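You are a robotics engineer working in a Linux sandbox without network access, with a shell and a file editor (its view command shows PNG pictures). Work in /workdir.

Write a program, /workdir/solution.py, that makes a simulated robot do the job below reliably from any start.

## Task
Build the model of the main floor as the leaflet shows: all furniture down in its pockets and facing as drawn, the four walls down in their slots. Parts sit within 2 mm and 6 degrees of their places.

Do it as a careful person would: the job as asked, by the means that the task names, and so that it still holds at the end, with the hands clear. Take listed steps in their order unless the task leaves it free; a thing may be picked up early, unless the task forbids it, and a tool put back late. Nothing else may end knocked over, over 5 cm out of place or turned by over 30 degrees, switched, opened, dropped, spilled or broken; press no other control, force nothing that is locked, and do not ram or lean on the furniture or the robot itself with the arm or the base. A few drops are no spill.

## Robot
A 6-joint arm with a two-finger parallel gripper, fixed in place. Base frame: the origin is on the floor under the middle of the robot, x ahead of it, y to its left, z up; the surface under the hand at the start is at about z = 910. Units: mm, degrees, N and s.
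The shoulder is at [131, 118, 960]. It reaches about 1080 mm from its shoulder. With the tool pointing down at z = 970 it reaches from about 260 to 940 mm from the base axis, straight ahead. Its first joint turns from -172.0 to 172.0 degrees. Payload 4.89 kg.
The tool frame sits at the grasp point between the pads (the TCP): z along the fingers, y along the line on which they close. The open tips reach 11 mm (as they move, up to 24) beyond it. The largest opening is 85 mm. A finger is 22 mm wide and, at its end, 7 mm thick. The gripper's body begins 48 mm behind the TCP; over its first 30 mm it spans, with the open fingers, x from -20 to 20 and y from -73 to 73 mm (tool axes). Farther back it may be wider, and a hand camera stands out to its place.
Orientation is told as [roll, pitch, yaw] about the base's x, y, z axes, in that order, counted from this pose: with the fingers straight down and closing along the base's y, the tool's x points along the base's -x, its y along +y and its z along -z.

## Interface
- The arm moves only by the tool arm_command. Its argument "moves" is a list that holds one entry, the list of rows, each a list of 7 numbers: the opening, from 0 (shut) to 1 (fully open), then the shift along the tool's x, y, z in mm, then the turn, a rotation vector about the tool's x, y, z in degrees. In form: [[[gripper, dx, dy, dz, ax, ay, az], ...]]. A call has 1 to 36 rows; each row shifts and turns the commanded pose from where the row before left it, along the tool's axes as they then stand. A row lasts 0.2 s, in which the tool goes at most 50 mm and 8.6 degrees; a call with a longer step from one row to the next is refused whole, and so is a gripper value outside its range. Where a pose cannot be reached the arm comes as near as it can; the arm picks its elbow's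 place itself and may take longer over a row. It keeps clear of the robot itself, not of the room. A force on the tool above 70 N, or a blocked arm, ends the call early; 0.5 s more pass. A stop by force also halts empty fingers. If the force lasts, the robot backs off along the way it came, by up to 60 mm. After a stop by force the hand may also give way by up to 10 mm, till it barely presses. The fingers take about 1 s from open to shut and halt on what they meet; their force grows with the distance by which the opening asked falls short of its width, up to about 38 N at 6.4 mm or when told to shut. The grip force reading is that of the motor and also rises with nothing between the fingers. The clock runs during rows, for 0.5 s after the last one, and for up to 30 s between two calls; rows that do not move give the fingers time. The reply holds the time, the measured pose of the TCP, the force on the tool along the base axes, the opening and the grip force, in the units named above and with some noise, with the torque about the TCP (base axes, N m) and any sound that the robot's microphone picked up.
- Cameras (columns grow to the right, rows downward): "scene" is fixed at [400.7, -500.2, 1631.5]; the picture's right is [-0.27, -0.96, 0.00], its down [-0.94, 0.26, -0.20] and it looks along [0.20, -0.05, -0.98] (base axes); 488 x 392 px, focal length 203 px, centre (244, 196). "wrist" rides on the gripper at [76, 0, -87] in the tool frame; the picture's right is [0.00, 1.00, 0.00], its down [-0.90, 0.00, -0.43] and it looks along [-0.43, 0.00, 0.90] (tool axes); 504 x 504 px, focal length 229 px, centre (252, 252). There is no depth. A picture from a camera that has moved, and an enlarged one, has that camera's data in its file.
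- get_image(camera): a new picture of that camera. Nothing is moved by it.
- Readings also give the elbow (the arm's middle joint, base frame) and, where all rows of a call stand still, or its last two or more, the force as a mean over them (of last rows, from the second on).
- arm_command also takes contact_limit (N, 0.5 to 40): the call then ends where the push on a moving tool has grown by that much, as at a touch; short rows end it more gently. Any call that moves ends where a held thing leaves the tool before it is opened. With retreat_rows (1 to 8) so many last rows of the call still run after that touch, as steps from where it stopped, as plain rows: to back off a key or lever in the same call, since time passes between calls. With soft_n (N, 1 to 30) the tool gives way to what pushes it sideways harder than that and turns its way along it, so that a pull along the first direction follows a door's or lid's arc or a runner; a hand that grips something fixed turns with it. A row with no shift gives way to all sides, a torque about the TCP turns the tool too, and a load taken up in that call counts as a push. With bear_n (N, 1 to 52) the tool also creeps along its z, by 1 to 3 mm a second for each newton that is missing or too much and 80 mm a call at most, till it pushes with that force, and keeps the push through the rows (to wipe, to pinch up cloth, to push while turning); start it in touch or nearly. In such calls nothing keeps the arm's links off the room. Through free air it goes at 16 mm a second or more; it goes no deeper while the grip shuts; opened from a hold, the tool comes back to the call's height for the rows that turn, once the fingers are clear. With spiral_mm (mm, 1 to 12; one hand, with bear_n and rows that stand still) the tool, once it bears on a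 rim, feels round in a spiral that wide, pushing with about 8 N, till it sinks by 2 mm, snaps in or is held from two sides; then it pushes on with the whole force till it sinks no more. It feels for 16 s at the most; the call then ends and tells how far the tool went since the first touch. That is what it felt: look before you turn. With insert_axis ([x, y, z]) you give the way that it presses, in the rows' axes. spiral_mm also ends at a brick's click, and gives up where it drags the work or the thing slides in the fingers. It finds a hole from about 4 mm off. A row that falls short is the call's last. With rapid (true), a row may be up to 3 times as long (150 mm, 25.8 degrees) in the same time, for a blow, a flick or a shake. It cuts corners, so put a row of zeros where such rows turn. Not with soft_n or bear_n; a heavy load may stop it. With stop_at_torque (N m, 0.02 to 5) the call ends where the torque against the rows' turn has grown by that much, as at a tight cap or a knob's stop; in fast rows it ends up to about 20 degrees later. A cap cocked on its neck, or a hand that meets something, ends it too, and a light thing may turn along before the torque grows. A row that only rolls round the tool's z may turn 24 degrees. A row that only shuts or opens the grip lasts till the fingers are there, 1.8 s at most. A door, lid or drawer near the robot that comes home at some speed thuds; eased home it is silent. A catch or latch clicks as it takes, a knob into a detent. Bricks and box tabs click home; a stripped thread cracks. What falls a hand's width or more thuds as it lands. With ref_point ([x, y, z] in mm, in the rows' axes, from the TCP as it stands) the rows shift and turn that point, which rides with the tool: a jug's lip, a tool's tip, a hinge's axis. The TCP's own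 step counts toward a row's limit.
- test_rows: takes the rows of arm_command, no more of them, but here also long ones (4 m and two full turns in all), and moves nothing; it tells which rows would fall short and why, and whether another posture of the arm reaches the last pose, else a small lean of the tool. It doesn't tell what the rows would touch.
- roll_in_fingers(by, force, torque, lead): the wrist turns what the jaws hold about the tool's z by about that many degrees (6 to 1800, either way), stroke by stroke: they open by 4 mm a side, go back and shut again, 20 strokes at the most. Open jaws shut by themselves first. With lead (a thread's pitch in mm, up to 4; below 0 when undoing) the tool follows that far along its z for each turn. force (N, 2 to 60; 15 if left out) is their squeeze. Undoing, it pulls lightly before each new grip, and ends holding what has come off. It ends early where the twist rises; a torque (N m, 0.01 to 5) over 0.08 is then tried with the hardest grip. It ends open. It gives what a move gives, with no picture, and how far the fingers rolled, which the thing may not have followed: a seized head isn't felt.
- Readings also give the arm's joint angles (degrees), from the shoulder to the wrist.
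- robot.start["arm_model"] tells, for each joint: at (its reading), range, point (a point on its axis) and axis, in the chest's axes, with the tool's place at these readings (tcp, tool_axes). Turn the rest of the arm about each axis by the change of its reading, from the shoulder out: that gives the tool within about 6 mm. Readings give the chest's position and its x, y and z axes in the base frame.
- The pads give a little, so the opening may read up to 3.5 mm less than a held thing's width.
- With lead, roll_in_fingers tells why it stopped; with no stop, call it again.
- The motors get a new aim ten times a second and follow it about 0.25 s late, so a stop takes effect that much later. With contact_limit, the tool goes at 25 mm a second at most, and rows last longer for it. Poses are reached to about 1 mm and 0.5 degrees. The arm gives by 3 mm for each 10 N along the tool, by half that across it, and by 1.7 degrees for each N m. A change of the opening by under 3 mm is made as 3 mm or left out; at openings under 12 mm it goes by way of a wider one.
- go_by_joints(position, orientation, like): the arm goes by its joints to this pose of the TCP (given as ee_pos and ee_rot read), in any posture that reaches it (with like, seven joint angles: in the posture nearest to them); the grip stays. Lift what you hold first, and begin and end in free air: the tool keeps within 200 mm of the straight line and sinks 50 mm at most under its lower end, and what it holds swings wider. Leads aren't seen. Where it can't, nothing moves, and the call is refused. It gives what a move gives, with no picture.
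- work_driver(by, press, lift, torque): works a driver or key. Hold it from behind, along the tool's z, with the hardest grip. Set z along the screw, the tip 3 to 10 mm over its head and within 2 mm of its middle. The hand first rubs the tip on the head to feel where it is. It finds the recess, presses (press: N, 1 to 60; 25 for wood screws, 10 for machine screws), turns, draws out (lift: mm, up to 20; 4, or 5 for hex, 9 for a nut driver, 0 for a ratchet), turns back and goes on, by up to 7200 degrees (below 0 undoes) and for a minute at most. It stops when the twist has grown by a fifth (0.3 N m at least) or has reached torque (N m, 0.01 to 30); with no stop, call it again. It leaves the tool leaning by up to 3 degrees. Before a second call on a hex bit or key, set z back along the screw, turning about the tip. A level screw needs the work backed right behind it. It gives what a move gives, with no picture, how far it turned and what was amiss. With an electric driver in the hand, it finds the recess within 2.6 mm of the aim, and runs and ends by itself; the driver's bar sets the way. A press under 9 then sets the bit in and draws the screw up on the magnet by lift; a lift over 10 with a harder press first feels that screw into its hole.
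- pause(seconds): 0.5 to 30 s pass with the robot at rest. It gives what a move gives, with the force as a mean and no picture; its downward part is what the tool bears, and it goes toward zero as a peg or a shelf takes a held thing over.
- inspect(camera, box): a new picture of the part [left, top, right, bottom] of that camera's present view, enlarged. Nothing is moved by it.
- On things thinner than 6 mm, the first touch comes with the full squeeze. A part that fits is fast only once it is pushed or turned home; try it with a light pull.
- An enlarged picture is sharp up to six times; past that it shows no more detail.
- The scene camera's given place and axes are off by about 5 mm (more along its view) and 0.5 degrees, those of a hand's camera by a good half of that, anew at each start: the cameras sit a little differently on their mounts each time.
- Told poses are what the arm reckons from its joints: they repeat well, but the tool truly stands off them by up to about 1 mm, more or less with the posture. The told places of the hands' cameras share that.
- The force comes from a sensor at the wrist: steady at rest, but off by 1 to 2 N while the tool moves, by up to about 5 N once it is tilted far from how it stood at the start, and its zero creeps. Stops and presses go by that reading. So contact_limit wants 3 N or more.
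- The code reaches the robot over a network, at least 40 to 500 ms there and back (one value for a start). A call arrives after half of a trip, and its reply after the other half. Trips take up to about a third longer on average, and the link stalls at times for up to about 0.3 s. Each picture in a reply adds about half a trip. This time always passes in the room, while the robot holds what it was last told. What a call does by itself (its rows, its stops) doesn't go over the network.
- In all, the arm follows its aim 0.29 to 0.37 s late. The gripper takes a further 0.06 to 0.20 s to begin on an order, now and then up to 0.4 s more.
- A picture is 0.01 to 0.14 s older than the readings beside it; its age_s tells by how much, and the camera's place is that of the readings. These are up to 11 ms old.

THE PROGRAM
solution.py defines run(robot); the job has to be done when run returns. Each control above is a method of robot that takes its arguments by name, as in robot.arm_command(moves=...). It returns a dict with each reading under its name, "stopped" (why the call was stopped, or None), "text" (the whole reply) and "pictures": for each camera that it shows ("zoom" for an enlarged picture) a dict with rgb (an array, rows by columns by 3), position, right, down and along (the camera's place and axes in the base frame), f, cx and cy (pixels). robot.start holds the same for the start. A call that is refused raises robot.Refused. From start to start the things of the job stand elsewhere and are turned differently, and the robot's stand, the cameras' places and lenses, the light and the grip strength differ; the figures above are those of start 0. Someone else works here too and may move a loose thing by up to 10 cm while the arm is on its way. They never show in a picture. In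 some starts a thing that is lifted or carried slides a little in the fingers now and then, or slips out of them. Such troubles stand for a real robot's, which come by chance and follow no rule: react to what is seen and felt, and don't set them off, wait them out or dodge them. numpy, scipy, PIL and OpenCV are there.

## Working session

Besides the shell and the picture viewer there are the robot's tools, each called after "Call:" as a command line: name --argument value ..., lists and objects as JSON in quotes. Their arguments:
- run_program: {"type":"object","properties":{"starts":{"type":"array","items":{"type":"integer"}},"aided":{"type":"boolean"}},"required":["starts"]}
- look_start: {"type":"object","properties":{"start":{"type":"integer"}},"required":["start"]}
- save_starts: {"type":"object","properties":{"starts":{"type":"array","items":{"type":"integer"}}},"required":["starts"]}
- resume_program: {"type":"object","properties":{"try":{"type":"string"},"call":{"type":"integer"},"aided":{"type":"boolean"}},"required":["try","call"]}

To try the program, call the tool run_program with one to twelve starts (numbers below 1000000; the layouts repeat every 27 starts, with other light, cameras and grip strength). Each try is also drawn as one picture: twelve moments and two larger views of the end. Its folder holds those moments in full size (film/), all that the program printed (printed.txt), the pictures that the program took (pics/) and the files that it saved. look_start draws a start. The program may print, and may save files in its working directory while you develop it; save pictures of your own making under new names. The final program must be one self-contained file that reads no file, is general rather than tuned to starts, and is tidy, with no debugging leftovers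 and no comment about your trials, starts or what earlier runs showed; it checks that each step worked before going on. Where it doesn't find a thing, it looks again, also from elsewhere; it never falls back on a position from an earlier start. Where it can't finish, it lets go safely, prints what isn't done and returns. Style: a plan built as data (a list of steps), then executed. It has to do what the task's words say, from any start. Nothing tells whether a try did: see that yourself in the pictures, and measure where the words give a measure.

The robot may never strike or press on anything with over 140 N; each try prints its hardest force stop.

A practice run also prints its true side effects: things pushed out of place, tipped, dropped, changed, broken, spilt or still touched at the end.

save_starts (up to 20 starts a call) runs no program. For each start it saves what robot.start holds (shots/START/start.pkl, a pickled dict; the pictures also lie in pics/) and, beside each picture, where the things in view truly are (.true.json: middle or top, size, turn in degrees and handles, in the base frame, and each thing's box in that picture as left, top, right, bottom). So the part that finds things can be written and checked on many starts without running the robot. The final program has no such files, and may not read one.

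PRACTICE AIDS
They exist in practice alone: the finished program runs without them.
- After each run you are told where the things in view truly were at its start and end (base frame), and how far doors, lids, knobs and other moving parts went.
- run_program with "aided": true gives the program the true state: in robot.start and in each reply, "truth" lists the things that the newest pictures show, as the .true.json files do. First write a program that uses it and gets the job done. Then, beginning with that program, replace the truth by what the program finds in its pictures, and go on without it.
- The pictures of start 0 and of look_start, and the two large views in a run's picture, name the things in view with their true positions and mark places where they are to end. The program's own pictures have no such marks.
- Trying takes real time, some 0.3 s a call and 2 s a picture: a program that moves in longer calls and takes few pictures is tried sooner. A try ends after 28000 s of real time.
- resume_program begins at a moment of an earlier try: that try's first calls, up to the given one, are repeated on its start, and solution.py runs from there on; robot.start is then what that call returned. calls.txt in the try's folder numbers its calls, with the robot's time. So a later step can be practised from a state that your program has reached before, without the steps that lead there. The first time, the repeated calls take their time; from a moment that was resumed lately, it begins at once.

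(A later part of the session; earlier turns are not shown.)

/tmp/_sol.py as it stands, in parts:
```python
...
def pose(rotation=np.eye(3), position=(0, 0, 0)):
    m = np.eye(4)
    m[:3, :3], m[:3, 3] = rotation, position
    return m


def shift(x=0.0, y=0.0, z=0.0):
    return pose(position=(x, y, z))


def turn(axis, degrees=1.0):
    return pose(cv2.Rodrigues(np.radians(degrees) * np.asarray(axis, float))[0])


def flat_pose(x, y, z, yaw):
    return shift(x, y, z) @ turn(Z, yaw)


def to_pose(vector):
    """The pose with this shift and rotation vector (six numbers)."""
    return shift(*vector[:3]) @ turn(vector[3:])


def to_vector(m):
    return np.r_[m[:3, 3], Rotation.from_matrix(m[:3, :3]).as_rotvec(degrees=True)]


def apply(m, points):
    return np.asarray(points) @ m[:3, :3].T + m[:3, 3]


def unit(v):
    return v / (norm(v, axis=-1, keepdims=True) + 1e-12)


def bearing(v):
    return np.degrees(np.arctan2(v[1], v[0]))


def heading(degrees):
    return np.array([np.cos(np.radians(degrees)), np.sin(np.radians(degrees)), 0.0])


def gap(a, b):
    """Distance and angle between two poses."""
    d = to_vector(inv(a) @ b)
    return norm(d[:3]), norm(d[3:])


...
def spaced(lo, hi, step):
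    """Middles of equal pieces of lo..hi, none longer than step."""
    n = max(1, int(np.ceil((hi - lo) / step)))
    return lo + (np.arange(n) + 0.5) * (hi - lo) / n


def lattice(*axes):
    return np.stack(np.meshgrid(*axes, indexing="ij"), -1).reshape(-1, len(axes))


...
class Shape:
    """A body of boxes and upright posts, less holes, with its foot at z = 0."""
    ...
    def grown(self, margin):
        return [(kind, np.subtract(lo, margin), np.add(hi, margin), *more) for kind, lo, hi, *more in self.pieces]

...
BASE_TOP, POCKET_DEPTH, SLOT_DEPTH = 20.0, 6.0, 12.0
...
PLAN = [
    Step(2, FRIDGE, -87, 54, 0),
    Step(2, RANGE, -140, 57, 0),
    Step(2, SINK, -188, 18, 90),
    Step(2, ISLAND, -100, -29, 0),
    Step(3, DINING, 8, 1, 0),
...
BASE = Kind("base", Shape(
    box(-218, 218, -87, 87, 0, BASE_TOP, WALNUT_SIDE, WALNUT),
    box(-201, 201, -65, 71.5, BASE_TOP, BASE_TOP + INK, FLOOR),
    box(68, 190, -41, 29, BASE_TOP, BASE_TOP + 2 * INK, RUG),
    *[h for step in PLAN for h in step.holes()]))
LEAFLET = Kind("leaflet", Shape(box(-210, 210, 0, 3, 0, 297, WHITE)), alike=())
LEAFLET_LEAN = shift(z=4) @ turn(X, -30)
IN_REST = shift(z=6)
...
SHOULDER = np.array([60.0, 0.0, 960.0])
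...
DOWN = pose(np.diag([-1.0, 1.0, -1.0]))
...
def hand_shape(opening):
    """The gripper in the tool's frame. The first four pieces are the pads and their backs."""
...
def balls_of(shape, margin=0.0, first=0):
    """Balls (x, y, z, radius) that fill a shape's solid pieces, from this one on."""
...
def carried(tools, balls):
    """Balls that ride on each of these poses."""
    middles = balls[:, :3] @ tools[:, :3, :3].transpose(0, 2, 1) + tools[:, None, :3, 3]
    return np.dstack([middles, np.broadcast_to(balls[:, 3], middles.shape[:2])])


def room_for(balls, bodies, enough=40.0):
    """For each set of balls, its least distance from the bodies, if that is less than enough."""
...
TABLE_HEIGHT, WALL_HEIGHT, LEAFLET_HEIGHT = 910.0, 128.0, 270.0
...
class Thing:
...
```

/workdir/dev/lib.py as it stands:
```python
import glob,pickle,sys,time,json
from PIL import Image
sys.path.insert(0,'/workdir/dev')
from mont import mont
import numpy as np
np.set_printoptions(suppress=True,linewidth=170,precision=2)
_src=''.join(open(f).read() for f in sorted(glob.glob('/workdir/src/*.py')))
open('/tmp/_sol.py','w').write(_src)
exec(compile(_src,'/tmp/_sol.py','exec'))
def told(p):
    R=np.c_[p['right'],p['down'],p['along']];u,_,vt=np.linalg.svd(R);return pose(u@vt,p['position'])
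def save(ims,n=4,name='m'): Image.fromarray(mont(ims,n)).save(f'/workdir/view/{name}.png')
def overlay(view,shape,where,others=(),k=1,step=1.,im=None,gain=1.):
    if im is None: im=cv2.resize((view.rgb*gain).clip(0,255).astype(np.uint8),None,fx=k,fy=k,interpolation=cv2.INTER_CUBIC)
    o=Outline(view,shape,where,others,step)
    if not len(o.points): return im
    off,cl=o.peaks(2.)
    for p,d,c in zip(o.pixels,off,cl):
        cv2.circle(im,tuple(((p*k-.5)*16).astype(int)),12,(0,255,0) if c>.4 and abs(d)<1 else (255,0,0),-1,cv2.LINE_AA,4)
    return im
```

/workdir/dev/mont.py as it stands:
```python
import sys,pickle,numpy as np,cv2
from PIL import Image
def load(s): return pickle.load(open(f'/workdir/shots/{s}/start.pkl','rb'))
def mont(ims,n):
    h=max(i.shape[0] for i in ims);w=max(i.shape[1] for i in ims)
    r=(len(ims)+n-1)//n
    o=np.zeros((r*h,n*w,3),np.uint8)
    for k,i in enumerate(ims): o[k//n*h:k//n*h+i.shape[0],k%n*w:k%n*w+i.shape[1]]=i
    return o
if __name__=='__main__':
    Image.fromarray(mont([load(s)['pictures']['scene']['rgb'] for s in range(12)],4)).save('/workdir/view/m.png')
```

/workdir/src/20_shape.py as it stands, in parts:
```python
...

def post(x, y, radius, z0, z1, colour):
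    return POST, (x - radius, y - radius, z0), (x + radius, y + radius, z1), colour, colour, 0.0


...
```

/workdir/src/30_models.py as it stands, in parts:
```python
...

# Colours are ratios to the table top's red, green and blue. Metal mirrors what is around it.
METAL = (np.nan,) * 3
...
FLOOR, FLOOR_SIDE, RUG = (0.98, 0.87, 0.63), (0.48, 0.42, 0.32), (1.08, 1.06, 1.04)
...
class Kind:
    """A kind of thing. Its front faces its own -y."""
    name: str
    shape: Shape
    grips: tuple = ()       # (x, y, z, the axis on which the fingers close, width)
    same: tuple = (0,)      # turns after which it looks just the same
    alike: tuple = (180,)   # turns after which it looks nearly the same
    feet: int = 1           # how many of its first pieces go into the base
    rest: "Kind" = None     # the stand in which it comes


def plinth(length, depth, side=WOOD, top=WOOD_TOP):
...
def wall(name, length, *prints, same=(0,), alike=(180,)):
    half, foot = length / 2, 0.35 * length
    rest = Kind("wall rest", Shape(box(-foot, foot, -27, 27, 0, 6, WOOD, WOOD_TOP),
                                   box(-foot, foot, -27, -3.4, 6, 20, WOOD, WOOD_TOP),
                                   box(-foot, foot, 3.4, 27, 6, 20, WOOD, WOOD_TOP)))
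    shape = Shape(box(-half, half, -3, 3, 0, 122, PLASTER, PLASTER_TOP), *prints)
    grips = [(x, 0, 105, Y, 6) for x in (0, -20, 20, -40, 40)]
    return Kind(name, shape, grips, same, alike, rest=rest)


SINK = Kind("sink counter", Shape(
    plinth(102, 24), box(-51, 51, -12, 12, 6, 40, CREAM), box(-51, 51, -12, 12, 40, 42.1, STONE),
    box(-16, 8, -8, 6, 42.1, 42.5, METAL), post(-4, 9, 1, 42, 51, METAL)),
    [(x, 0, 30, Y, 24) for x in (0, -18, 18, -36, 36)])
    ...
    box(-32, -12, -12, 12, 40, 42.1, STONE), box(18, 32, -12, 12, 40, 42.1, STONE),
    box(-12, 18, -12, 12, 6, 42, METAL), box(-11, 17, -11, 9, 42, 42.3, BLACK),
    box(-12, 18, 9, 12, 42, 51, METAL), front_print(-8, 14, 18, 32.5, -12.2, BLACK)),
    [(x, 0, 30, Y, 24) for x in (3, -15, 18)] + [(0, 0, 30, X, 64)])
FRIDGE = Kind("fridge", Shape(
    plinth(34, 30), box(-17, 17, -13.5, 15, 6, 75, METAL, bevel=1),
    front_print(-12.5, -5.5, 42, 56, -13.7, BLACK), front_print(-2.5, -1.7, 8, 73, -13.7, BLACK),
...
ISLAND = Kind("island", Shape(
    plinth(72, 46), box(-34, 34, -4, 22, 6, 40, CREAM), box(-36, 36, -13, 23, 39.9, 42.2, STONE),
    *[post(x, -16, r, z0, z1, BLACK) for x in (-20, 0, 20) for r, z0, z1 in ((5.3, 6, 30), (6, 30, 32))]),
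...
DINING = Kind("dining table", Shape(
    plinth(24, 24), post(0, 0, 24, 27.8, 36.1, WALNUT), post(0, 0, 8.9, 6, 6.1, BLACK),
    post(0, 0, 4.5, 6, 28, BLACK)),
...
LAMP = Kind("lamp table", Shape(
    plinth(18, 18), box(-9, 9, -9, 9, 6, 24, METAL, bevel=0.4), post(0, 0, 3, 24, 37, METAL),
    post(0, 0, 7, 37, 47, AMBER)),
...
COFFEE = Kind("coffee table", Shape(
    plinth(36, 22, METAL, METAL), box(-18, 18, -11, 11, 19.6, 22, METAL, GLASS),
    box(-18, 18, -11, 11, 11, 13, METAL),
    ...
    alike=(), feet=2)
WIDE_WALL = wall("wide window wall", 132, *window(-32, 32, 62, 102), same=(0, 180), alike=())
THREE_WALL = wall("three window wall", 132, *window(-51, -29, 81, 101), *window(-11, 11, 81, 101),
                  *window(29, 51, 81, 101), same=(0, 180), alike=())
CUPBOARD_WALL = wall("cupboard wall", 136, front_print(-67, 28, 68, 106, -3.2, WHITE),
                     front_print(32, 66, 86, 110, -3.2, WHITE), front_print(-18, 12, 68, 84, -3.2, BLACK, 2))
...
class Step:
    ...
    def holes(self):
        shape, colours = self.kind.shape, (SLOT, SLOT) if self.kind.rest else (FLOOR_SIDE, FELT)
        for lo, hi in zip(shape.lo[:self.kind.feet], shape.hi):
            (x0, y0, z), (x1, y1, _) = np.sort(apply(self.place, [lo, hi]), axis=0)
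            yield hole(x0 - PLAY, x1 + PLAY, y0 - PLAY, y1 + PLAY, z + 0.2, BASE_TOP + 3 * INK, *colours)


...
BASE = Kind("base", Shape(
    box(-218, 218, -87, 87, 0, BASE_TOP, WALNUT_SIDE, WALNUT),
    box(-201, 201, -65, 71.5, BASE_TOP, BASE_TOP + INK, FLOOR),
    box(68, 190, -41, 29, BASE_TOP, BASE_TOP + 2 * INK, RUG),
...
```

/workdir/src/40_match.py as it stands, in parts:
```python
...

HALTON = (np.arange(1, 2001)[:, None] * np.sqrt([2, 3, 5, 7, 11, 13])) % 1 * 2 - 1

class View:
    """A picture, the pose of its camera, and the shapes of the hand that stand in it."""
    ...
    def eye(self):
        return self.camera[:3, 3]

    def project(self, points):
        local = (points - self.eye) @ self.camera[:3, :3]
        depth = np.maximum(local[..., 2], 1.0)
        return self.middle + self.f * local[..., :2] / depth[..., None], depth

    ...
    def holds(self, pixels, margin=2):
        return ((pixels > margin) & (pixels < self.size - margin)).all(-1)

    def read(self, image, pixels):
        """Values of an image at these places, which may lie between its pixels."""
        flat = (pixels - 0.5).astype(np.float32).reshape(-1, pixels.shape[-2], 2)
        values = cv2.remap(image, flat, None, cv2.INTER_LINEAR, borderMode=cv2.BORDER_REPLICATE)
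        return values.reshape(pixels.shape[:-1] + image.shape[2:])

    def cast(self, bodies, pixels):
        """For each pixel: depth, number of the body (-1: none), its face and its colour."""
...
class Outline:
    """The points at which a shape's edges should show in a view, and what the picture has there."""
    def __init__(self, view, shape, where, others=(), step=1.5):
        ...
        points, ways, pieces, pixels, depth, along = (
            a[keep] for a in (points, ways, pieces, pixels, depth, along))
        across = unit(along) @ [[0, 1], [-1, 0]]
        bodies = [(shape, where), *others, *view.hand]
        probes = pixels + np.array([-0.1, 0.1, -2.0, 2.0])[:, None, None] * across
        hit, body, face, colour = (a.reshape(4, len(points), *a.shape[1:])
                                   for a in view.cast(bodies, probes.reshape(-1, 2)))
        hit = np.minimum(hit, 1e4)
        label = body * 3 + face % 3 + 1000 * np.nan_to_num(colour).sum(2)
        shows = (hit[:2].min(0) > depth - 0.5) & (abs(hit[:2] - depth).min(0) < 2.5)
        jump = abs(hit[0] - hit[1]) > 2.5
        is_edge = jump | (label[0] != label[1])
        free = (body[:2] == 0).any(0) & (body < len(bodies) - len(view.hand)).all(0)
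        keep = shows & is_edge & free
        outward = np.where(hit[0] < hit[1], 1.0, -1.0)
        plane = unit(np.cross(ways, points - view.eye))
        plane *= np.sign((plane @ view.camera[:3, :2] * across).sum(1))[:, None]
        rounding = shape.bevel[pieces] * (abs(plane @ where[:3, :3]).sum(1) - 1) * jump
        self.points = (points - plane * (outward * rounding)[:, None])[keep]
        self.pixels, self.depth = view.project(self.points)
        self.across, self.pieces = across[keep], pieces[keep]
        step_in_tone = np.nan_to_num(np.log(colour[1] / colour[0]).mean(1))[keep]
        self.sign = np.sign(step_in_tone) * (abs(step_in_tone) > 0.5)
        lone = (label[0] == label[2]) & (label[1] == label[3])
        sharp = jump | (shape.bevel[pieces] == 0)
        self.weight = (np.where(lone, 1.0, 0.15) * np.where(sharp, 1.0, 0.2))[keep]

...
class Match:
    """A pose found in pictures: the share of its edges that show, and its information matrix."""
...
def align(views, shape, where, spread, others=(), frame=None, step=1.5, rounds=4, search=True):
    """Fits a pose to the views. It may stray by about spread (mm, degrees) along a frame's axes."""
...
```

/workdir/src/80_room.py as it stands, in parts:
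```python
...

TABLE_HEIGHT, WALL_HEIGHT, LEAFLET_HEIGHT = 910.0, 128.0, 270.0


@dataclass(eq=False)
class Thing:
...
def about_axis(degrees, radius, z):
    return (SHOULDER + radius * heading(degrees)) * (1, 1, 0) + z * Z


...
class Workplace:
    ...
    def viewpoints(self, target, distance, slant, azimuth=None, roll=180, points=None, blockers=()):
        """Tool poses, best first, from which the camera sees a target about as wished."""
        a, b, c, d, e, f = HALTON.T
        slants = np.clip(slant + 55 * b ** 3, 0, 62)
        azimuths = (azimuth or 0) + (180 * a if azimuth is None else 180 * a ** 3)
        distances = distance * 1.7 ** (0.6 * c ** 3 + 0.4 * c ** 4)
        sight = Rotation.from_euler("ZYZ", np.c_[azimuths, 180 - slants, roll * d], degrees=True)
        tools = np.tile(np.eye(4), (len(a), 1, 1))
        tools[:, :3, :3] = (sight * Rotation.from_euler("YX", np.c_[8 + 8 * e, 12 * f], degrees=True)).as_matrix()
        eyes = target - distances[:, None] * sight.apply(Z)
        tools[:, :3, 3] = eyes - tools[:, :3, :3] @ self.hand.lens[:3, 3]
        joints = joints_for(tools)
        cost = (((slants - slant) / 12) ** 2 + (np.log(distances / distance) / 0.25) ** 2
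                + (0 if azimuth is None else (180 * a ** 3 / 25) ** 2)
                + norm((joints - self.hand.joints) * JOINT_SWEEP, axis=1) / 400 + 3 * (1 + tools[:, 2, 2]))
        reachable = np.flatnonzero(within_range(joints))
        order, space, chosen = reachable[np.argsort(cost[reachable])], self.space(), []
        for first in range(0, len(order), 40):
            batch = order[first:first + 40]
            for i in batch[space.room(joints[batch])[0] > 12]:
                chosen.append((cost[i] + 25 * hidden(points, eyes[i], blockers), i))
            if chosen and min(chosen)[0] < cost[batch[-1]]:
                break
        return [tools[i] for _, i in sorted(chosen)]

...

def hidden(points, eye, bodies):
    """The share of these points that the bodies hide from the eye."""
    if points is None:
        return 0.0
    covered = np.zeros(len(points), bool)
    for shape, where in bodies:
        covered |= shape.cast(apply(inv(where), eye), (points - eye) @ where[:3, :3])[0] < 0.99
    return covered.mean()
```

```bash
cd /workdir; cat > src/45_calib.py <<'E'


def calibrate(views, where):
    """From views of the base: the camera's true pose on the hand, the base's pose and how well it fits."""
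    told, values = [view.camera for view in views], np.zeros(10)

    def base(x):
        return where @ flat_pose(*x[6:])

    def misfits(x):
        rows = [x[:3] / 3, x[3:6] / 0.3, x[8:9] / 3]
        for camera, seen, whiten in sightings:
            rows.append(whiten @ to_vector(inv(camera @ to_pose(x[:6]) @ seen) @ base(x) @ shift(z=BASE_TOP)))
        return np.hstack(rows)

    for spread in ((4, 4, 5, 0, 0, 0.7), (1, 1, 1, 0.1, 0.1, 0.2)):
        sightings, supports = [], []
        for view, camera in zip(views, told):
            view.camera = camera @ to_pose(values[:6])
            match = Match(base(values))
            for search, loose in ((True, spread), (False, (2, 2, 3, 0.5, 0.5, 0.3))):
                match = align([view], BASE.shape, match.pose, loose, frame=match.pose @ shift(z=BASE_TOP),
                              step=2.5, search=search)
            doubt = inv(match.information + 1e-3 * np.eye(6)) + np.diag([0.25] * 3 + [0.04] * 3) ** 2
            seen = inv(view.camera) @ match.pose @ shift(z=BASE_TOP)
            sightings.append((camera, seen, inv(np.linalg.cholesky(doubt))))
            supports.append(match.support)
        values = least_squares(misfits, values, loss="cauchy", f_scale=2).x
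    for view, camera in zip(views, told):
        view.camera = camera @ to_pose(values[:6])
    return to_pose(values[:6]), base(values), np.median(supports)
E
python3 - <<'E'
s=open('/workdir/src/40_match.py').read()
s=s.replace('''    def project(self, points):''','''    @functools.cached_property
    def pixels(self):
        return lattice(np.arange(self.size[1]), np.arange(self.size[0]))[:, ::-1] + 0.5

    def enlarge(self, image):
        return cv2.resize(image.astype(np.float32), tuple(self.size), interpolation=cv2.INTER_LINEAR)

    @functools.cached_property
    def coarse(self):
        """On a coarse grid: the tone, where the hand is not, and where the rays meet the table's level."""
        size = self.size // 8
        pixels = (lattice(np.arange(size[1]), np.arange(size[0]))[:, ::-1] + 0.5) * self.size / size
        rays = self.rays(pixels)
        spots = self.eye + rays * ((TABLE_HEIGHT - self.eye[2]) / np.minimum(rays[:, 2], -1e-3))[:, None]
        free = ndimage.minimum_filter((self.cast(self.hand, pixels)[1] < 0).reshape(size[::-1]), 3)
        return cv2.resize(self.tone, tuple(size), interpolation=cv2.INTER_AREA), free, spots.reshape(*size[::-1], 3)

    @functools.cached_property
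    def hue(self):
        """Lightness, redness and yellowness of each pixel, against the bare table around it."""
        tone, free, spots = self.coarse
        tone = tone @ TO_HUE
        out = norm(spots[..., :2] - SHOULDER[:2], axis=2)
        plain = np.exp(-(np.hypot(*np.gradient(tone[..., 0])) / 0.04) ** 2)
        likely = (free * plain * np.where((out > 320) & (out < 1050), 1, 0.02) + 1e-6)[..., None]
        some = tone.reshape(-1, 3)[::7]
        votes = np.exp(-(((some[:, None] - some) / TABLE_SPREAD) ** 2).sum(2)) @ likely.ravel()[::7]
        table = some[np.argmax(votes * np.exp(some[:, 0] - 4 * some[:, 2]))]
        for width in (14, 7):
            weight = likely * np.exp(-(((tone - table) / TABLE_SPREAD) ** 2).sum(2, keepdims=True))
            total, share = (ndimage.gaussian_filter(a, (width, width, 0)) for a in (weight * tone, weight))
            table = (total + 0.02 * table) / (share + 0.02)
        return self.tone @ TO_HUE - self.enlarge(table)

    def project(self, points):''')
s=s.replace('''HALTON =''','''TO_HUE = np.array([[1 / 3, 1, 0], [1 / 3, -1, 1], [1 / 3, 0, -1]], np.float32)
TABLE_SPREAD = np.array([0.25, 0.035, 0.035])
HALTON =''')
open('/workdir/src/40_match.py','w').write(s)
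E
cat > dev/data.py <<'E'
exec(open('/workdir/dev/lib.py').read())
import os
STARTS=[0,1,10,11,13,14,15,19,21,25]
KINDS={s.kind.name:s.kind for s in PLAN}
def tool_of(p): return pose(Rotation.from_euler('xyz',p['ee_rot'],degrees=True).as_matrix(),p['ee_pos'])@DOWN
def mkview(p,mount=np.eye(4)): return View(p,told(p)@mount,[(Shape(*hand_shape(round(min(p['opening'],85))).grown(1.2)[:14]),tool_of(p))])
def load(s):
    log,truth,start=pickle.load(open(f'/workdir/runs/008_start{s}/log.pkl','rb'))
    b=[t for t in truth if t['name']=='model base'][0];f=f'/tmp/cal{s}.pkl'
    if not os.path.exists(f):
        t=time.time();c=calibrate([mkview(p) for p in log[1:7]],flat_pose(*b['centre'][:2],910,b['yaw']));pickle.dump(c,open(f,'wb'))
        print(s,to_vector(c[0]),to_vector(inv(flat_pose(*b['centre'][:2],910,b['yaw']))@c[1]),round(c[2],2),round(time.time()-t,1))
    mount,base,_=pickle.load(open(f,'rb'));lv=base[2,3]
    T=[Thing(BASE,base)]
    for t in truth:
        k=KINDS.get(t['name'][6:])
        if k:
            W=flat_pose(*t['centre'][:2],lv,t['yaw'])
            if k.rest: T+=[Thing(k.rest,W),Thing(k,W@IN_REST)]
            else: T.append(Thing(k,W))
        if 'leaf' in t['name']: T.append(Thing(LEAFLET,flat_pose(*t['centre'][:2],lv,t['yaw'])@shift(y=-97)@LEAFLET_LEAN))
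    return [mkview(p,mount) for p in log],T,start
E
cat > dev/t3.py <<'E'
exec(open('/workdir/dev/data.py').read())
import collections
acc=collections.defaultdict(list);ims=[]
names={tuple(v):k for k,v in globals().items() if isinstance(v,tuple) and len(v)==3 and k.isupper() and isinstance(v[0],float) and v[0]==v[0]}
for s in STARTS:
    vs,T,start=load(s);B=[t.body for t in T]
    for v in vs[7::2]:
        px=v.pixels.reshape(504,504,2)[::2,::2].reshape(-1,2)
        d,b,f,c=v.cast(B+v.hand,px);lab=(b*200+f).reshape(252,252)
        inner=(ndimage.minimum_filter(lab,3)==ndimage.maximum_filter(lab,3)).ravel()&(b>=0)&(b<len(B))
        h=v.hue[::2,::2].reshape(-1,3)
        for l in np.unique(lab.ravel()[inner]):
            m=inner&(lab.ravel()==l);i=np.flatnonzero(m)[0]
            nm=T[b[i]].kind.name;nm='wall' if 'wall' in nm and 'rest' not in nm else nm
            acc[(names.get(tuple(c[i]),'METAL'),'top' if f[i]%3==2 else 'side',nm)].append(np.median(h[m],0))
    if s in (0,13,21): ims+=[(np.exp(vs[i].hue@inv(TO_HUE))*140).clip(0,255).astype(np.uint8) for i in (0,8,12,16)]
for k in sorted(acc):
    a=np.array(acc[k])
    if len(a)>3: print(k,len(a),np.exp(np.median(a,0)@inv(TO_HUE)),np.median(a,0),np.diff(np.percentile(a,[16,84],axis=0),axis=0)[0]/2)
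save([cv2.resize(i,(400,400),interpolation=cv2.INTER_AREA) for i in ims],4)
E
python3 dev/t3.py
```

```text
0 [ 0.37 -0.22 -1.3   0.3  -0.09 -0.08] [ 0.41 -0.22  0.91  0.    0.    0.45] 0.86 8.1
1 [-1.3  -2.65 -1.89 -0.14 -0.09  0.35] [-1.1  -0.97  1.11  0.    0.    0.1 ] 0.81 7.6
10 [-2.98  0.92 -5.2  -0.14  0.09  0.17] [-1.02 -0.98  1.49  0.    0.   -0.29] 0.84 6.7
11 [ 0.35  1.42 -2.45  0.05 -0.26  0.07] [ 0.43 -0.57  0.85  0.    0.   -0.11] 0.79 6.9
13 [ 1.95 -1.7   0.85  0.05 -0.05  0.43] [ 1.45  0.32  0.94  0.    0.   -0.14] 0.82 7.2
14 [ 1.77  1.87 -3.52 -0.13 -0.1   0.18] [-0.29 -0.36  0.82  0.    0.    0.34] 0.89 6.9
15 [ 0.24  0.17  0.09 -0.03  0.1  -0.02] [-0.33  0.02  1.27  0.    0.   -0.3 ] 0.84 7.3
19 [-2.05  0.8  -0.5  -0.03  0.15 -0.09] [0.03 0.11 1.74 0.   0.   0.33] 0.83 7.2
21 [-0.01 -2.66  3.19 -0.06 -0.17 -0.1 ] [ 1.06 -0.52  0.56  0.    0.    0.4 ] 0.81 6.3
25 [ 1.73 -3.52 -1.29  0.15  0.16 -0.11] [0.96 0.22 1.63 0.   0.   0.09] 0.74 6.7
('AMBER', 'top', 'lamp table') 16 [1.13 0.94 0.64] [-0.13  0.18  0.38] [0.05 0.01 0.02]
('BLACK', 'side', 'island') 26 [0.25 0.25 0.25] [-1.37  0.    0.  ] [0.23 0.02 0.05]
('BLACK', 'side', 'range') 4 [0.31 0.31 0.31] [-1.17  0.    0.  ] [0.07 0.01 0.01]
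('BLACK', 'side', 'wall') 6 [0.34 0.34 0.35] [-1.07 -0.01 -0.01] [0.16 0.01 0.02]
('BLACK', 'top', 'island') 45 [0.33 0.34 0.34] [-1.08 -0.01 -0.02] [0.11 0.01 0.01]
('BLACK', 'top', 'range') 17 [0.39 0.4  0.41] [-0.91 -0.01 -0.02] [0.05 0.   0.  ]
('CLOTH', 'side', 'sofa') 26 [0.36 0.36 0.34] [-1.04 -0.    0.04] [0.18 0.03 0.05]
('CLOTH_TOP', 'top', 'sofa') 58 [0.48 0.49 0.49] [-0.72 -0.02  0.02] [0.09 0.01 0.01]
('CREAM', 'side', 'chair') 42 [0.86 0.83 0.78] [-0.19  0.03  0.07] [0.14 0.03 0.04]
('CREAM', 'side', 'island') 15 [0.88 0.9  0.91] [-0.11 -0.01 -0.02] [0.38 0.03 0.03]
('CREAM', 'side', 'range') 33 [0.84 0.83 0.79] [-0.2   0.02  0.04] [0.14 0.03 0.04]
('CREAM', 'side', 'sink counter') 22 [0.9  0.91 0.92] [-0.09 -0.02 -0.  ] [0.16 0.04 0.05]
('CREAM_TOP', 'top', 'chair') 100 [1.13 1.11 1.06] [0.09 0.02 0.05] [0.08 0.01 0.01]
('CREAM_TOP', 'top', 'sofa') 18 [1.24 1.22 1.17] [0.19 0.01 0.04] [0.09 0.01 0.01]
('FELT', 'top', 'base') 263 [0.35 0.35 0.36] [-1.04 -0.01 -0.02] [0.12 0.01 0.01]
('FLOOR', 'top', 'base') 45 [0.9  0.82 0.69] [-0.22  0.1   0.17] [0.05 0.01 0.01]
('GLASS', 'side', 'wall') 17 [0.75 0.89 0.97] [-0.14 -0.18 -0.08] [0.12 0.03 0.04]
('GLASS', 'top', 'coffee table') 19 [0.97 1.14 1.23] [ 0.1  -0.16 -0.08] [0.02 0.   0.  ]
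('METAL', 'side', 'fridge') 27 [0.67 0.67 0.67] [-0.4 -0.   0. ] [0.08 0.01 0.02]
('METAL', 'side', 'lamp table') 16 [0.6 0.6 0.6] [-0.51  0.   -0.  ] [0.08 0.02 0.02]
('METAL', 'side', 'range') 7 [0.66 0.67 0.67] [-0.41 -0.01 -0.01] [0.09 0.01 0.01]
('METAL', 'top', 'fridge') 17 [1.05 1.07 1.1 ] [ 0.07 -0.02 -0.03] [0.24 0.01 0.01]
('METAL', 'top', 'lamp table') 16 [0.77 0.78 0.8 ] [-0.24 -0.01 -0.02] [0.2  0.01 0.01]
('METAL', 'top', 'sink counter') 16 [1.02 1.05 1.09] [ 0.05 -0.03 -0.04] [0.14 0.01 0.01]
('PLASTER', 'side', 'wall') 85 [0.95 0.93 0.89] [-0.08  0.03  0.04] [0.12 0.03 0.03]
('PLASTER_TOP', 'top', 'wall') 50 [1.24 1.22 1.18] [0.19 0.02 0.03] [0.03 0.01 0.01]
('RUG', 'top', 'base') 25 [1.02 1.02 1.01] [0.01 0.   0.01] [0.03 0.   0.  ]
('SLOT', 'side', 'base') 22 [0.15 0.12 0.11] [-2.07  0.17  0.11] [0.27 0.03 0.05]
('SLOT', 'top', 'base') 39 [0.26 0.24 0.23] [-1.43  0.1   0.05] [0.3  0.05 0.05]
('STONE', 'top', 'island') 17 [0.89 0.9  0.91] [-0.11 -0.01 -0.01] [0.06 0.   0.  ]
('STONE', 'top', 'range') 32 [0.84 0.85 0.86] [-0.16 -0.01 -0.01] [0.03 0.   0.  ]
('STONE', 'top', 'sink counter') 20 [0.88 0.89 0.9 ] [-0.12 -0.01 -0.01] [0.03 0.   0.  ]
('WALNUT', 'top', 'base') 48 [0.66 0.56 0.5 ] [-0.56  0.16  0.12] [0.06 0.02 0.03]
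('WALNUT', 'top', 'dining table') 19 [0.65 0.56 0.5 ] [-0.58  0.15  0.12] [0.05 0.01 0.02]
('WALNUT_SIDE', 'side', 'base') 29 [0.32 0.29 0.27] [-1.23  0.09  0.07] [0.12 0.01 0.01]
('WHITE', 'side', 'leaflet') 4 [1.06 1.06 1.06] [ 0.06 -0.    0.  ] [0.06 0.01 0.  ]
('WHITE', 'side', 'wall') 12 [1.04 1.05 1.05] [ 0.04 -0.01 -0.  ] [0.06 0.02 0.02]
('WOOD', 'side', 'wall rest') 38 [0.52 0.46 0.38] [-0.8   0.12  0.18] [0.18 0.02 0.03]
('WOOD_TOP', 'top', 'chair') 18 [0.47 0.43 0.37] [-0.86  0.09  0.15] [0.1  0.02 0.01]
('WOOD_TOP', 'top', 'island') 16 [0.6  0.54 0.47] [-0.63  0.1   0.15] [0.16 0.01 0.01]
('WOOD_TOP', 'top', 'wall rest') 92 [0.79 0.7  0.58] [-0.38  0.12  0.19] [0.14 0.02 0.03]
```

View /workdir/view/m.png

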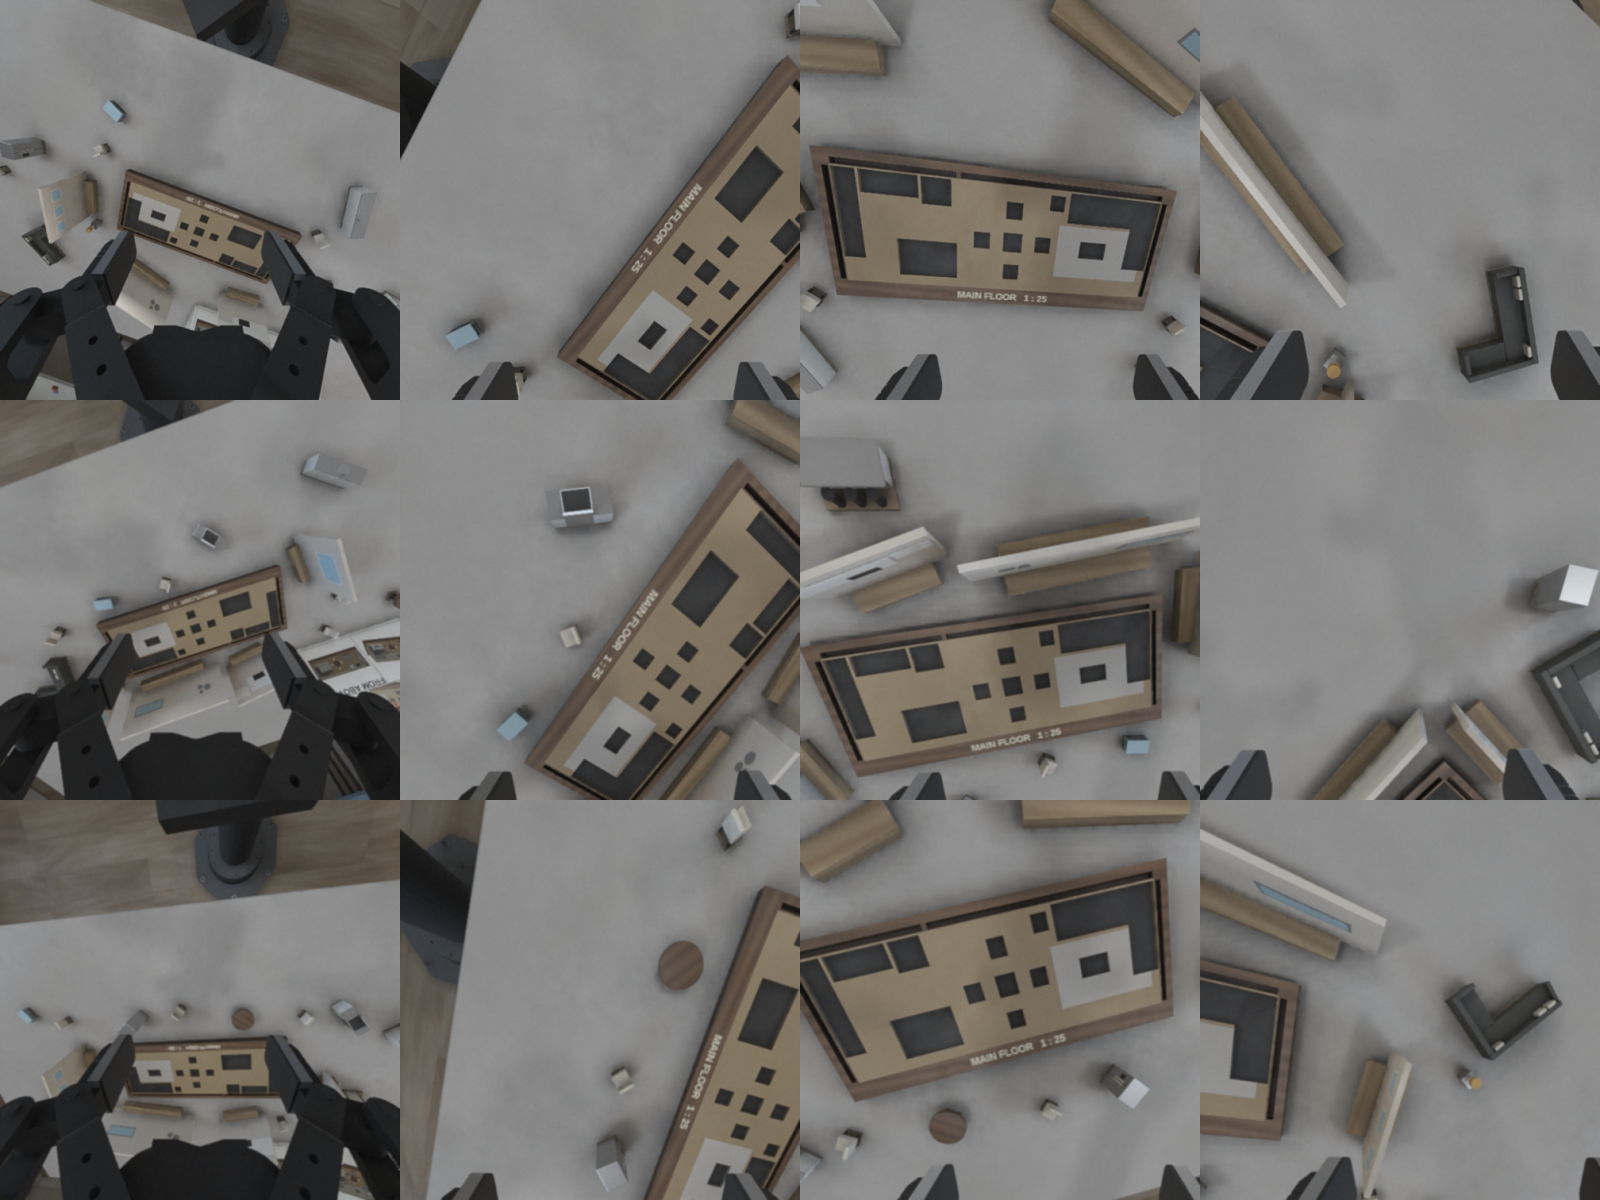

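```bash
cd /workdir; python3 - <<'E'
import re
s=open('/workdir/src/30_models.py').read()
a=s.index('# Colours are');b=s.index('INK =')
s=s[:a]+'''# Colours are ratios to the table top's red, green and blue, for sides and for tops.
METAL, METAL_TOP = (0.66, 0.66, 0.67), (1.00, 1.02, 1.04)
WOOD, WOOD_TOP = (0.52, 0.46, 0.38), (0.72, 0.64, 0.54)
WALNUT, WALNUT_TOP = (0.36, 0.32, 0.29), (0.66, 0.56, 0.50)
FLOOR, FLOOR_TOP = (0.50, 0.45, 0.38), (0.90, 0.82, 0.69)
CREAM, CREAM_TOP = (0.88, 0.87, 0.84), (1.14, 1.12, 1.07)
STONE, STONE_TOP = (0.62, 0.63, 0.64), (0.87, 0.88, 0.89)
CLOTH, CLOTH_TOP = (0.36, 0.36, 0.35), (0.48, 0.49, 0.49)
GLASS, GLASS_TOP = (0.75, 0.89, 0.97), (0.97, 1.14, 1.23)
PLASTER, PLASTER_TOP = (0.95, 0.93, 0.89), (1.24, 1.22, 1.18)
FELT, SLOT, BLACK = (0.35, 0.35, 0.36), (0.20, 0.17, 0.16), (0.33, 0.34, 0.34)
RUG, AMBER, WHITE = (1.02, 1.02, 1.01), (1.13, 0.94, 0.64), (1.08, 1.09, 1.09)

TABLE_HEIGHT, WALL_HEIGHT, LEAFLET_HEIGHT = 910.0, 128.0, 270.0
'''+s[b:]
s=s.replace('42.1, STONE)','42.1, STONE, STONE_TOP)').replace('42.2, STONE)','42.2, STONE, STONE_TOP)').replace('42.5, METAL)','42.5, METAL, METAL_TOP)').replace('6, 42, METAL)','6, 42, METAL, METAL_TOP)').replace('42, 51, METAL), front','42, 51, METAL, METAL_TOP), front')
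s=s.replace('METAL, bevel=1)','METAL, METAL_TOP, 1)').replace('METAL, bevel=0.4)','METAL, STONE_TOP, 0.4)').replace('36.1, WALNUT)','36.1, WALNUT, WALNUT_TOP)').replace('METAL, GLASS),','METAL, GLASS_TOP),').replace('GREY','METAL')
s=s.replace('WALNUT_SIDE, WALNUT)','WALNUT, WALNUT_TOP)').replace('INK, FLOOR)','INK, FLOOR_TOP)').replace('(FLOOR_SIDE, FELT)','(FLOOR, FELT)')
s=s.replace('''    rest: "Kind" = None     # the stand in which it comes
''','''    rest: "Kind" = None     # the stand in which it comes
    stance: np.ndarray = field(default_factory=pose)    # how it stands over the table
''').replace('rest=rest)','rest=rest, stance=shift(z=6))').replace('''alike=())
LEAFLET_LEAN = shift(z=4) @ turn(X, -30)
IN_REST = shift(z=6)
''','''alike=(), stance=shift(z=4) @ turn(X, -30))
''')
open('/workdir/src/30_models.py','w').write(s)
s=open('/workdir/src/20_shape.py').read()
s=s.replace("def post(x, y, radius, z0, z1, colour):","def post(x, y, radius, z0, z1, colour, top=None):").replace("z1), colour, colour, 0.0","z1), colour, top or colour, 0.0")
open('/workdir/src/20_shape.py','w').write(s)
s=open('/workdir/src/80_room.py').read()
s=s.replace("TABLE_HEIGHT, WALL_HEIGHT, LEAFLET_HEIGHT = 910.0, 128.0, 270.0\n\n\n","")
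open('/workdir/src/80_room.py','w').write(s)
s=open('/workdir/src/40_match.py').read()
s=s.replace("np.nan_to_num(colour).sum(2)","colour.sum(2)").replace("np.nan_to_num(np.log(colour[1] / colour[0]).mean(1))[keep]","np.log(colour[1] / colour[0]).mean(1)[keep]")
s=s.replace("self.across, self.pieces = across[keep], pieces[keep]","self.across, self.ways = across[keep], ways[keep]\n        self.pieces = pieces[keep]")
open('/workdir/src/40_match.py','w').write(s)
s=open('/workdir/dev/data.py').read()
s=s.replace('IN_REST','k.stance').replace('LEAFLET_LEAN','LEAFLET.stance');open('/workdir/dev/data.py','w').write(s)
E
cat > src/50_search.py <<'E'


# ------------------------------------------------------ searching the table

def likeness(hue, colour, loose=1.0):
    """How well hues agree with a colour, from 0 to 1."""
    wanted = np.log(colour).astype(np.float32) @ TO_HUE
    spread = np.array([0.17 * loose, 0.03, 0.035], np.float32) + 0.17 * abs(wanted)
    return 1 / (1 + 0.5 * (((hue - wanted) / spread) ** 2).sum(-1)) ** 2


@functools.cache
def pattern(kind):
    """What shows of a kind from above: (x, y, z, direction) on its level edges, and (x, y, z, colour) on its tops."""
    bodies = [(kind.shape, kind.stance)] + ([(kind.rest.shape, pose())] if kind.rest else [])
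    middle, radius = apply(kind.stance, kind.shape.centre), kind.shape.radius + 15
    blank = dict(rgb=np.zeros((120, 120, 3), np.uint8), f=60 * 2000 / radius, cx=60, cy=60)
    edges = []
    for azimuth in (45, 135, 225, 315, None):
        lean = pose() if azimuth is None else turn(heading(azimuth), 18)
        view = View(blank, shift(*middle) @ lean @ shift(z=2000) @ DOWN)
        for body in bodies:
            found = Outline(view, *body, [other for other in bodies if other is not body], radius / 25)
            edges += [(*p, bearing(w)) for p, w in zip(found.points, found.ways) if abs(w[2]) < 0.1]
    depth, body, _, colour = view.cast(bodies, view.pixels)
    inner = ndimage.binary_erosion((body >= 0).reshape(120, 120), iterations=2).ravel()
    tops = np.c_[view.eye + view.rays(view.pixels[inner]) * depth[inner, None], colour[inner]]
    return [rows[(len(rows) * (HALTON[:count, 0] + 1) / 2).astype(int)]
            for rows, count in ((np.array(edges), 60), (tops, 30))]


class Chart:
    """Views laid onto level planes over a part of the table: what lies in a plane agrees between them."""

    def __init__(self, views, frame, half, cell):
        self.corner, self.cell = frame @ shift(-half[0], -half[1]), cell
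        self.size = tuple(int(2 * h / cell) + 1 for h in half)
        self.sheets, self.layers = [(view, self.features(view)) for view in views], {}

    def features(self, view):
        """For each pixel, times its weight: hue, clearness of an edge by its doubled direction, and one."""
        gx, gy = (slope / np.exp(view.tone) for slope in view.slopes)
        gx, gy = (g - cv2.GaussianBlur(g, (0, 0), 4) for g in (gx, gy))
        xx, xy, yy = (gx * gx).sum(2), (gx * gy).sum(2), (gy * gy).sum(2)
        strength, angle = xx + yy, np.arctan2(2 * xy, xx - yy).ravel() / 2
        strength *= np.clip(2 * strength / (ndimage.maximum_filter(strength, 5) + 1e-9), 0, 1) ** 2
        clear = cv2.dilate(strength / (strength + view.grain ** 2), np.ones((2, 2))).ravel()
        across = np.c_[np.cos(angle), np.sin(angle)]
        slant = (across * (view.pixels - view.middle)).sum(1) / view.f
        normal = np.c_[across, -slant] @ view.camera[:3, :3].T @ self.corner[:3, :2]
        doubled = 2 * np.arctan2(normal[:, 0], -normal[:, 1])
        steep = np.maximum(-unit(view.rays(view.pixels))[:, 2], 0)
        scale = (view.eye[2] - self.corner[2, 3]) / view.f
        weight = view.enlarge(view.coarse[1]).ravel() * steep ** 3 / max(scale / self.cell, 0.4)
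        sheet = np.c_[view.hue.reshape(-1, 3), clear * np.cos(doubled), clear * np.sin(doubled), np.ones(len(clear))]
        sheet = (sheet * weight[:, None]).astype(np.float32).reshape(*view.rgb.shape[:2], 6)
        blur = 0.5 * self.cell / scale
        gain = np.array([1, 1, 1, max(blur, 1), max(blur, 1), 1], np.float32)
        return cv2.GaussianBlur(sheet, (0, 0), blur) * gain

    def layer(self, height):
        """The mean of the views' features in the plane so far above the table."""
        height = 2 * self.cell * round(height / 2 / self.cell)
        if height not in self.layers:
            total = np.zeros((*self.size[::-1], 6), np.float32)
            for view, sheet in self.sheets:
                plane = (inv(view.camera) @ self.corner @ shift(z=height))[:3, [0, 1, 3]] * (self.cell, self.cell, 1)
                to_pixels = np.c_[np.eye(3)[:, :2] * view.f, np.r_[view.middle - 0.5, 1]] @ plane
                ahead = np.add.outer(np.arange(self.size[1]) * plane[2, 1], np.arange(self.size[0]) * plane[2, 0])
                flat = cv2.warpPerspective(sheet, to_pixels, self.size, flags=cv2.INTER_LINEAR | cv2.WARP_INVERSE_MAP)
                total += flat * (ahead + plane[2, 2] > 0)[..., None]
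            self.layers[height] = np.ascontiguousarray((total / (total[..., 5:] + 0.05)).transpose(2, 0, 1))
        return self.layers[height]

    @functools.cached_property
    def spots(self):
        return apply(self.corner, lattice(*(np.arange(n) * self.cell for n in self.size[::-1]), [0])[:, [1, 0, 2]])

    def proposals(self, kind, count, taken=()):
        """The poses at which a kind shows best, away from the bodies that are taken."""
        edges, tops = pattern(kind)
        radius = norm(edges[:, :2], axis=1).max()
        pad = int(max(radius, norm(tops[:, :2], axis=1).max()) / self.cell) + 2
        padded = functools.cache(lambda height, channel: np.pad(self.layer(height)[channel], pad))
        agreeing = functools.cache(lambda height, *colour: np.pad(
            likeness(self.layer(height)[:3].transpose(1, 2, 0), colour) * self.layer(height)[5], pad))
        period = 360 / len(kind.same)
        best, best_yaw = np.zeros((2, *self.size[::-1]), np.float32)

        def add(total, image, factor, x, y):
            i, j = np.round(apply(turn(Z, yaw), (x, y, 0))[:2] / self.cell).astype(int) + pad
            cv2.scaleAdd(image[j:j + self.size[1], i:i + self.size[0]], factor, total, dst=total)

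        for yaw in spaced(0, period, min(12, np.degrees(1.8 * self.cell / radius))):
            edge, colour = np.zeros((2, *best.shape), np.float32)
            for x, y, z, way in edges:
                for channel, factor in enumerate(heading(2 * (way + yaw))[:2], 3):
                    add(edge, padded(round(z), channel), factor / len(edges), x, y)
            for x, y, z, *tint in tops:
                add(colour, agreeing(round(z), *tint), 1 / len(tops), x, y)
            score = np.maximum(edge, 0) * (colour + 0.15)
            best_yaw[score > best] = yaw
            best = np.maximum(best, score)
        peaks = np.flatnonzero((best == ndimage.maximum_filter(best, 7)) & (best > 0.01))
        peaks = peaks[np.argsort(-best.ravel()[peaks])][:300]
        poses = (shift(*self.spots[i]) @ turn(Z, bearing(self.corner[:, 0]) + best_yaw.ravel()[i]) @ kind.stance
                 for i in peaks)
        return list(itertools.islice((p for p in poses if not clashes(kind.shape, p, taken)), count))


def clashes(shape, where, bodies, depth=3.0):
    """Whether a shape would reach so deep into one of the bodies."""
    return room_for(carried(where[None], balls_of(shape)), bodies, 1.0)[0] < -depth


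def best_views(views, shape, where, others, count):
    """The views that show most of a shape, and most finely."""
    points = apply(where, shape.edges(shape.radius / 3)[0])

    def worth(view):
        pixels, depth = view.project(points)
        shown = view.holds(pixels).mean()
        return shown and shown * (1 - hidden(points, view.eye, [*others, *view.hand])) * view.f / depth.mean()

    worths = np.array([worth(view) for view in views])
    return [views[i] for i in np.argsort(-worths)[:count] if worths[i] > 0.25 * worths.max()]


def hidden(points, eye, bodies):
    """The share of these points that the bodies hide from the eye."""
    covered = np.zeros(len(points), bool)
    for shape, where in bodies:
        covered |= shape.cast(apply(inv(where), eye), (points - eye) @ where[:3, :3])[0] < 0.99
    return covered.mean()


def colour_fit(views, shape, where, others):
    """How well a shape's colours agree with the views, from 0 to 1; each colour counts by the root of its area."""
    agreements, tints = [np.zeros(0)], [np.zeros(0)]
    for view in views:
        corners = view.project(apply(where, shape.corners))[0]
        lo, hi = np.clip([corners.min(0), corners.max(0)], 1, view.size - 1)
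        pixels = lo + (hi - lo) * (HALTON[:900, :2] + 1) / 2
        _, body, face, colour = view.cast([(shape, where), *others, *view.hand], pixels)
        own = body == 0
        if own.any():
            upward = abs(where[2, face[own] % 3]) > 0.7
            seen = view.read(view.hue, pixels[own])
            agreements.append(np.where(upward, likeness(seen, colour[own]), likeness(seen, colour[own], 1.7)))
            tints.append(colour[own].sum(1))
    _, group, sizes = np.unique(np.hstack(tints), return_inverse=True, return_counts=True)
    weight = 1 / np.sqrt(sizes[group] + 10)
    return weight @ np.hstack(agreements) / (weight.sum() + 1e-9)
E
python3 - <<'E'
s=open('/workdir/src/80_room.py').read()
s=s[:s.index("\n\ndef hidden")]
s=s.replace("25 * hidden(points, eyes[i], blockers), i))","(0 if points is None else 25 * hidden(points, eyes[i], blockers)), i))")
open('/workdir/src/80_room.py','w').write(s)
E
cat > dev/t4.py <<'E'
exec(open('/workdir/dev/data.py').read())
for s in map(int,sys.argv[1:]):
    vs,T,start=load(s);base=T[0];ahead=bearing(base.pose[:3,3]-SHOULDER);lv=base.pose[2,3]
    t=time.time()
    fr=shift(*about_axis(ahead,700,lv))@turn(Z,ahead)
    c0=Chart([View(p,told(p),[]) for p in start.values()],flat_pose(400,0,910,0),(550,900),7)
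    print(s,'base',[np.round(gap(p,base.pose)) for p in c0.proposals(BASE,3)],round(time.time()-t,1))
    c0=Chart(vs[7:]+[View(start['scene'],told(start['scene']))],fr@shift(200),(450,900),8)
    ps=c0.proposals(LEAFLET,3);print(' leaf',[to_vector(p@inv(LEAFLET.stance)@shift(y=97))[[0,1,5]].round() for p in ps],round(time.time()-t,1))
    taken=[base.body,(LEAFLET.shape,ps[0])]
    c=Chart(vs[7:],fr,(450,900),2.5)
    for k in KINDS.values():
        n=sum(x.kind is k for x in PLAN);out=[]
        for p in c.proposals(k,n+2,taken):
            oth=[x.body for x in T if norm(x.pose[:2,3]-p[:2,3])>25 and norm(x.pose[:2,3]-p[:2,3])<350]
            bv=best_views(vs,k.shape,p,oth,3)
            m=align(bv,k.shape,p,(2,2,.3,0,0,4),oth,step=k.shape.radius/15)
            x=min(T[1:],key=lambda x:norm(x.centre-apply(m.pose,k.shape.centre)));d=gap(x.pose,m.pose)
            out.append('%s(%.2f %.2f)'%('*%.0f/%.0f'%d if x.kind is k and d[0]<10 else x.kind.name[:5] if d[0]<25 else '-',m.support,colour_fit(bv,k.shape,m.pose,oth)))
        print('  ',k.name,*out,round(time.time()-t,1))
E
python3 dev/t4.py 0 10
```

```text
0 base [array([10.,  1.]), array([138.,   3.]), array([140.,   1.])] 1.0
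 leaf [array([ 686., -740., -136.]), array([ 710., -609.,   23.]), array([ 386., -866.,  136.])] 4.3
   fridge *1/180(0.82 0.39) -(0.40 0.28) -(0.32 0.27) 7.0
   range *1/0(0.74 0.52) sink (0.29 0.38) islan(0.31 0.38) 8.6
   sink counter *0/0(0.74 0.56) range(0.42 0.41) -(0.21 0.59) 10.0
   island *1/1(0.76 0.63) sink (0.27 0.39) islan(0.36 0.39) 11.3
   dining table *1/166(0.72 0.50) -(0.11 0.20) -(0.15 0.22) 11.8
   chair *0/1(0.65 0.46) *0/0(0.65 0.39) *0/1(0.69 0.43) *0/0(0.70 0.35) -(0.19 0.16) -(0.20 0.14) 13.6
   lamp table *0/91(0.70 0.36) -(0.22 0.01) -(0.15 0.27) 14.1
   sofa *0/0(0.69 0.46) -(0.21 0.30) -(0.34 0.33) 17.1
   coffee table *1/0(0.74 0.51) -(0.26 0.11) -(0.37 0.10) 18.3
   mirror wall wide (0.47 0.38) wide (0.43 0.37) wide (0.47 0.38) 22.2
   cupboard wall wide (0.75 0.52) *0/0(0.70 0.70) -(0.42 0.49) 23.9
   wide window wall *2/0(0.73 0.57) cupbo(0.59 0.46) -(0.56 0.56) 24.8
   three window wall wide (0.65 0.49) cupbo(0.62 0.48) cupbo(0.34 0.46) 25.7
10 base [array([5., 3.]), array([65.,  3.]), array([605.,  88.])] 0.8
 leaf [array([984.,  29.,  85.]), array([985., -22.,  82.]), array([ 891.,   49., -100.])] 3.4
   fridge *1/0(0.78 0.48) -(0.30 0.25) -(0.21 0.24) 5.8
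   range *1/0(0.70 0.51) sink (0.38 0.34) sink (0.43 0.34) 7.5
   sink counter *1/1(0.75 0.62) -(0.37 0.26) -(0.21 0.25) 8.6
   island *1/0(0.70 0.49) sink (0.32 0.31) -(0.32 0.21) 9.9
   dining table *1/53(0.85 0.52) -(0.15 0.26) -(0.13 0.23) 10.3
   chair *1/0(0.74 0.48) *0/1(0.68 0.45) *1/0(0.69 0.38) *1/1(0.73 0.40) -(0.24 0.25) -(0.39 0.25) 11.7
   lamp table *1/86(0.76 0.43) chair(0.39 0.10) -(0.22 0.18) 12.2
   sofa *1/0(0.85 0.42) -(0.15 0.15) -(0.26 0.14) 14.4
   coffee table *1/180(0.67 0.67) -(0.54 0.01) -(0.31 0.14) 15.3
   mirror wall *1/180(0.61 0.56) -(0.49 0.51) -(0.32 0.51) 18.4
   cupboard wall *1/1(0.80 0.48) -(0.69 0.40) -(0.54 0.58) 20.2
   wide window wall -(0.64 0.34) cupbo(0.46 0.46) cupbo(0.58 0.46) 21.0
   three window wall -(0.75 0.39) cupbo(0.53 0.49) -(0.29 0.45) 22.0
```

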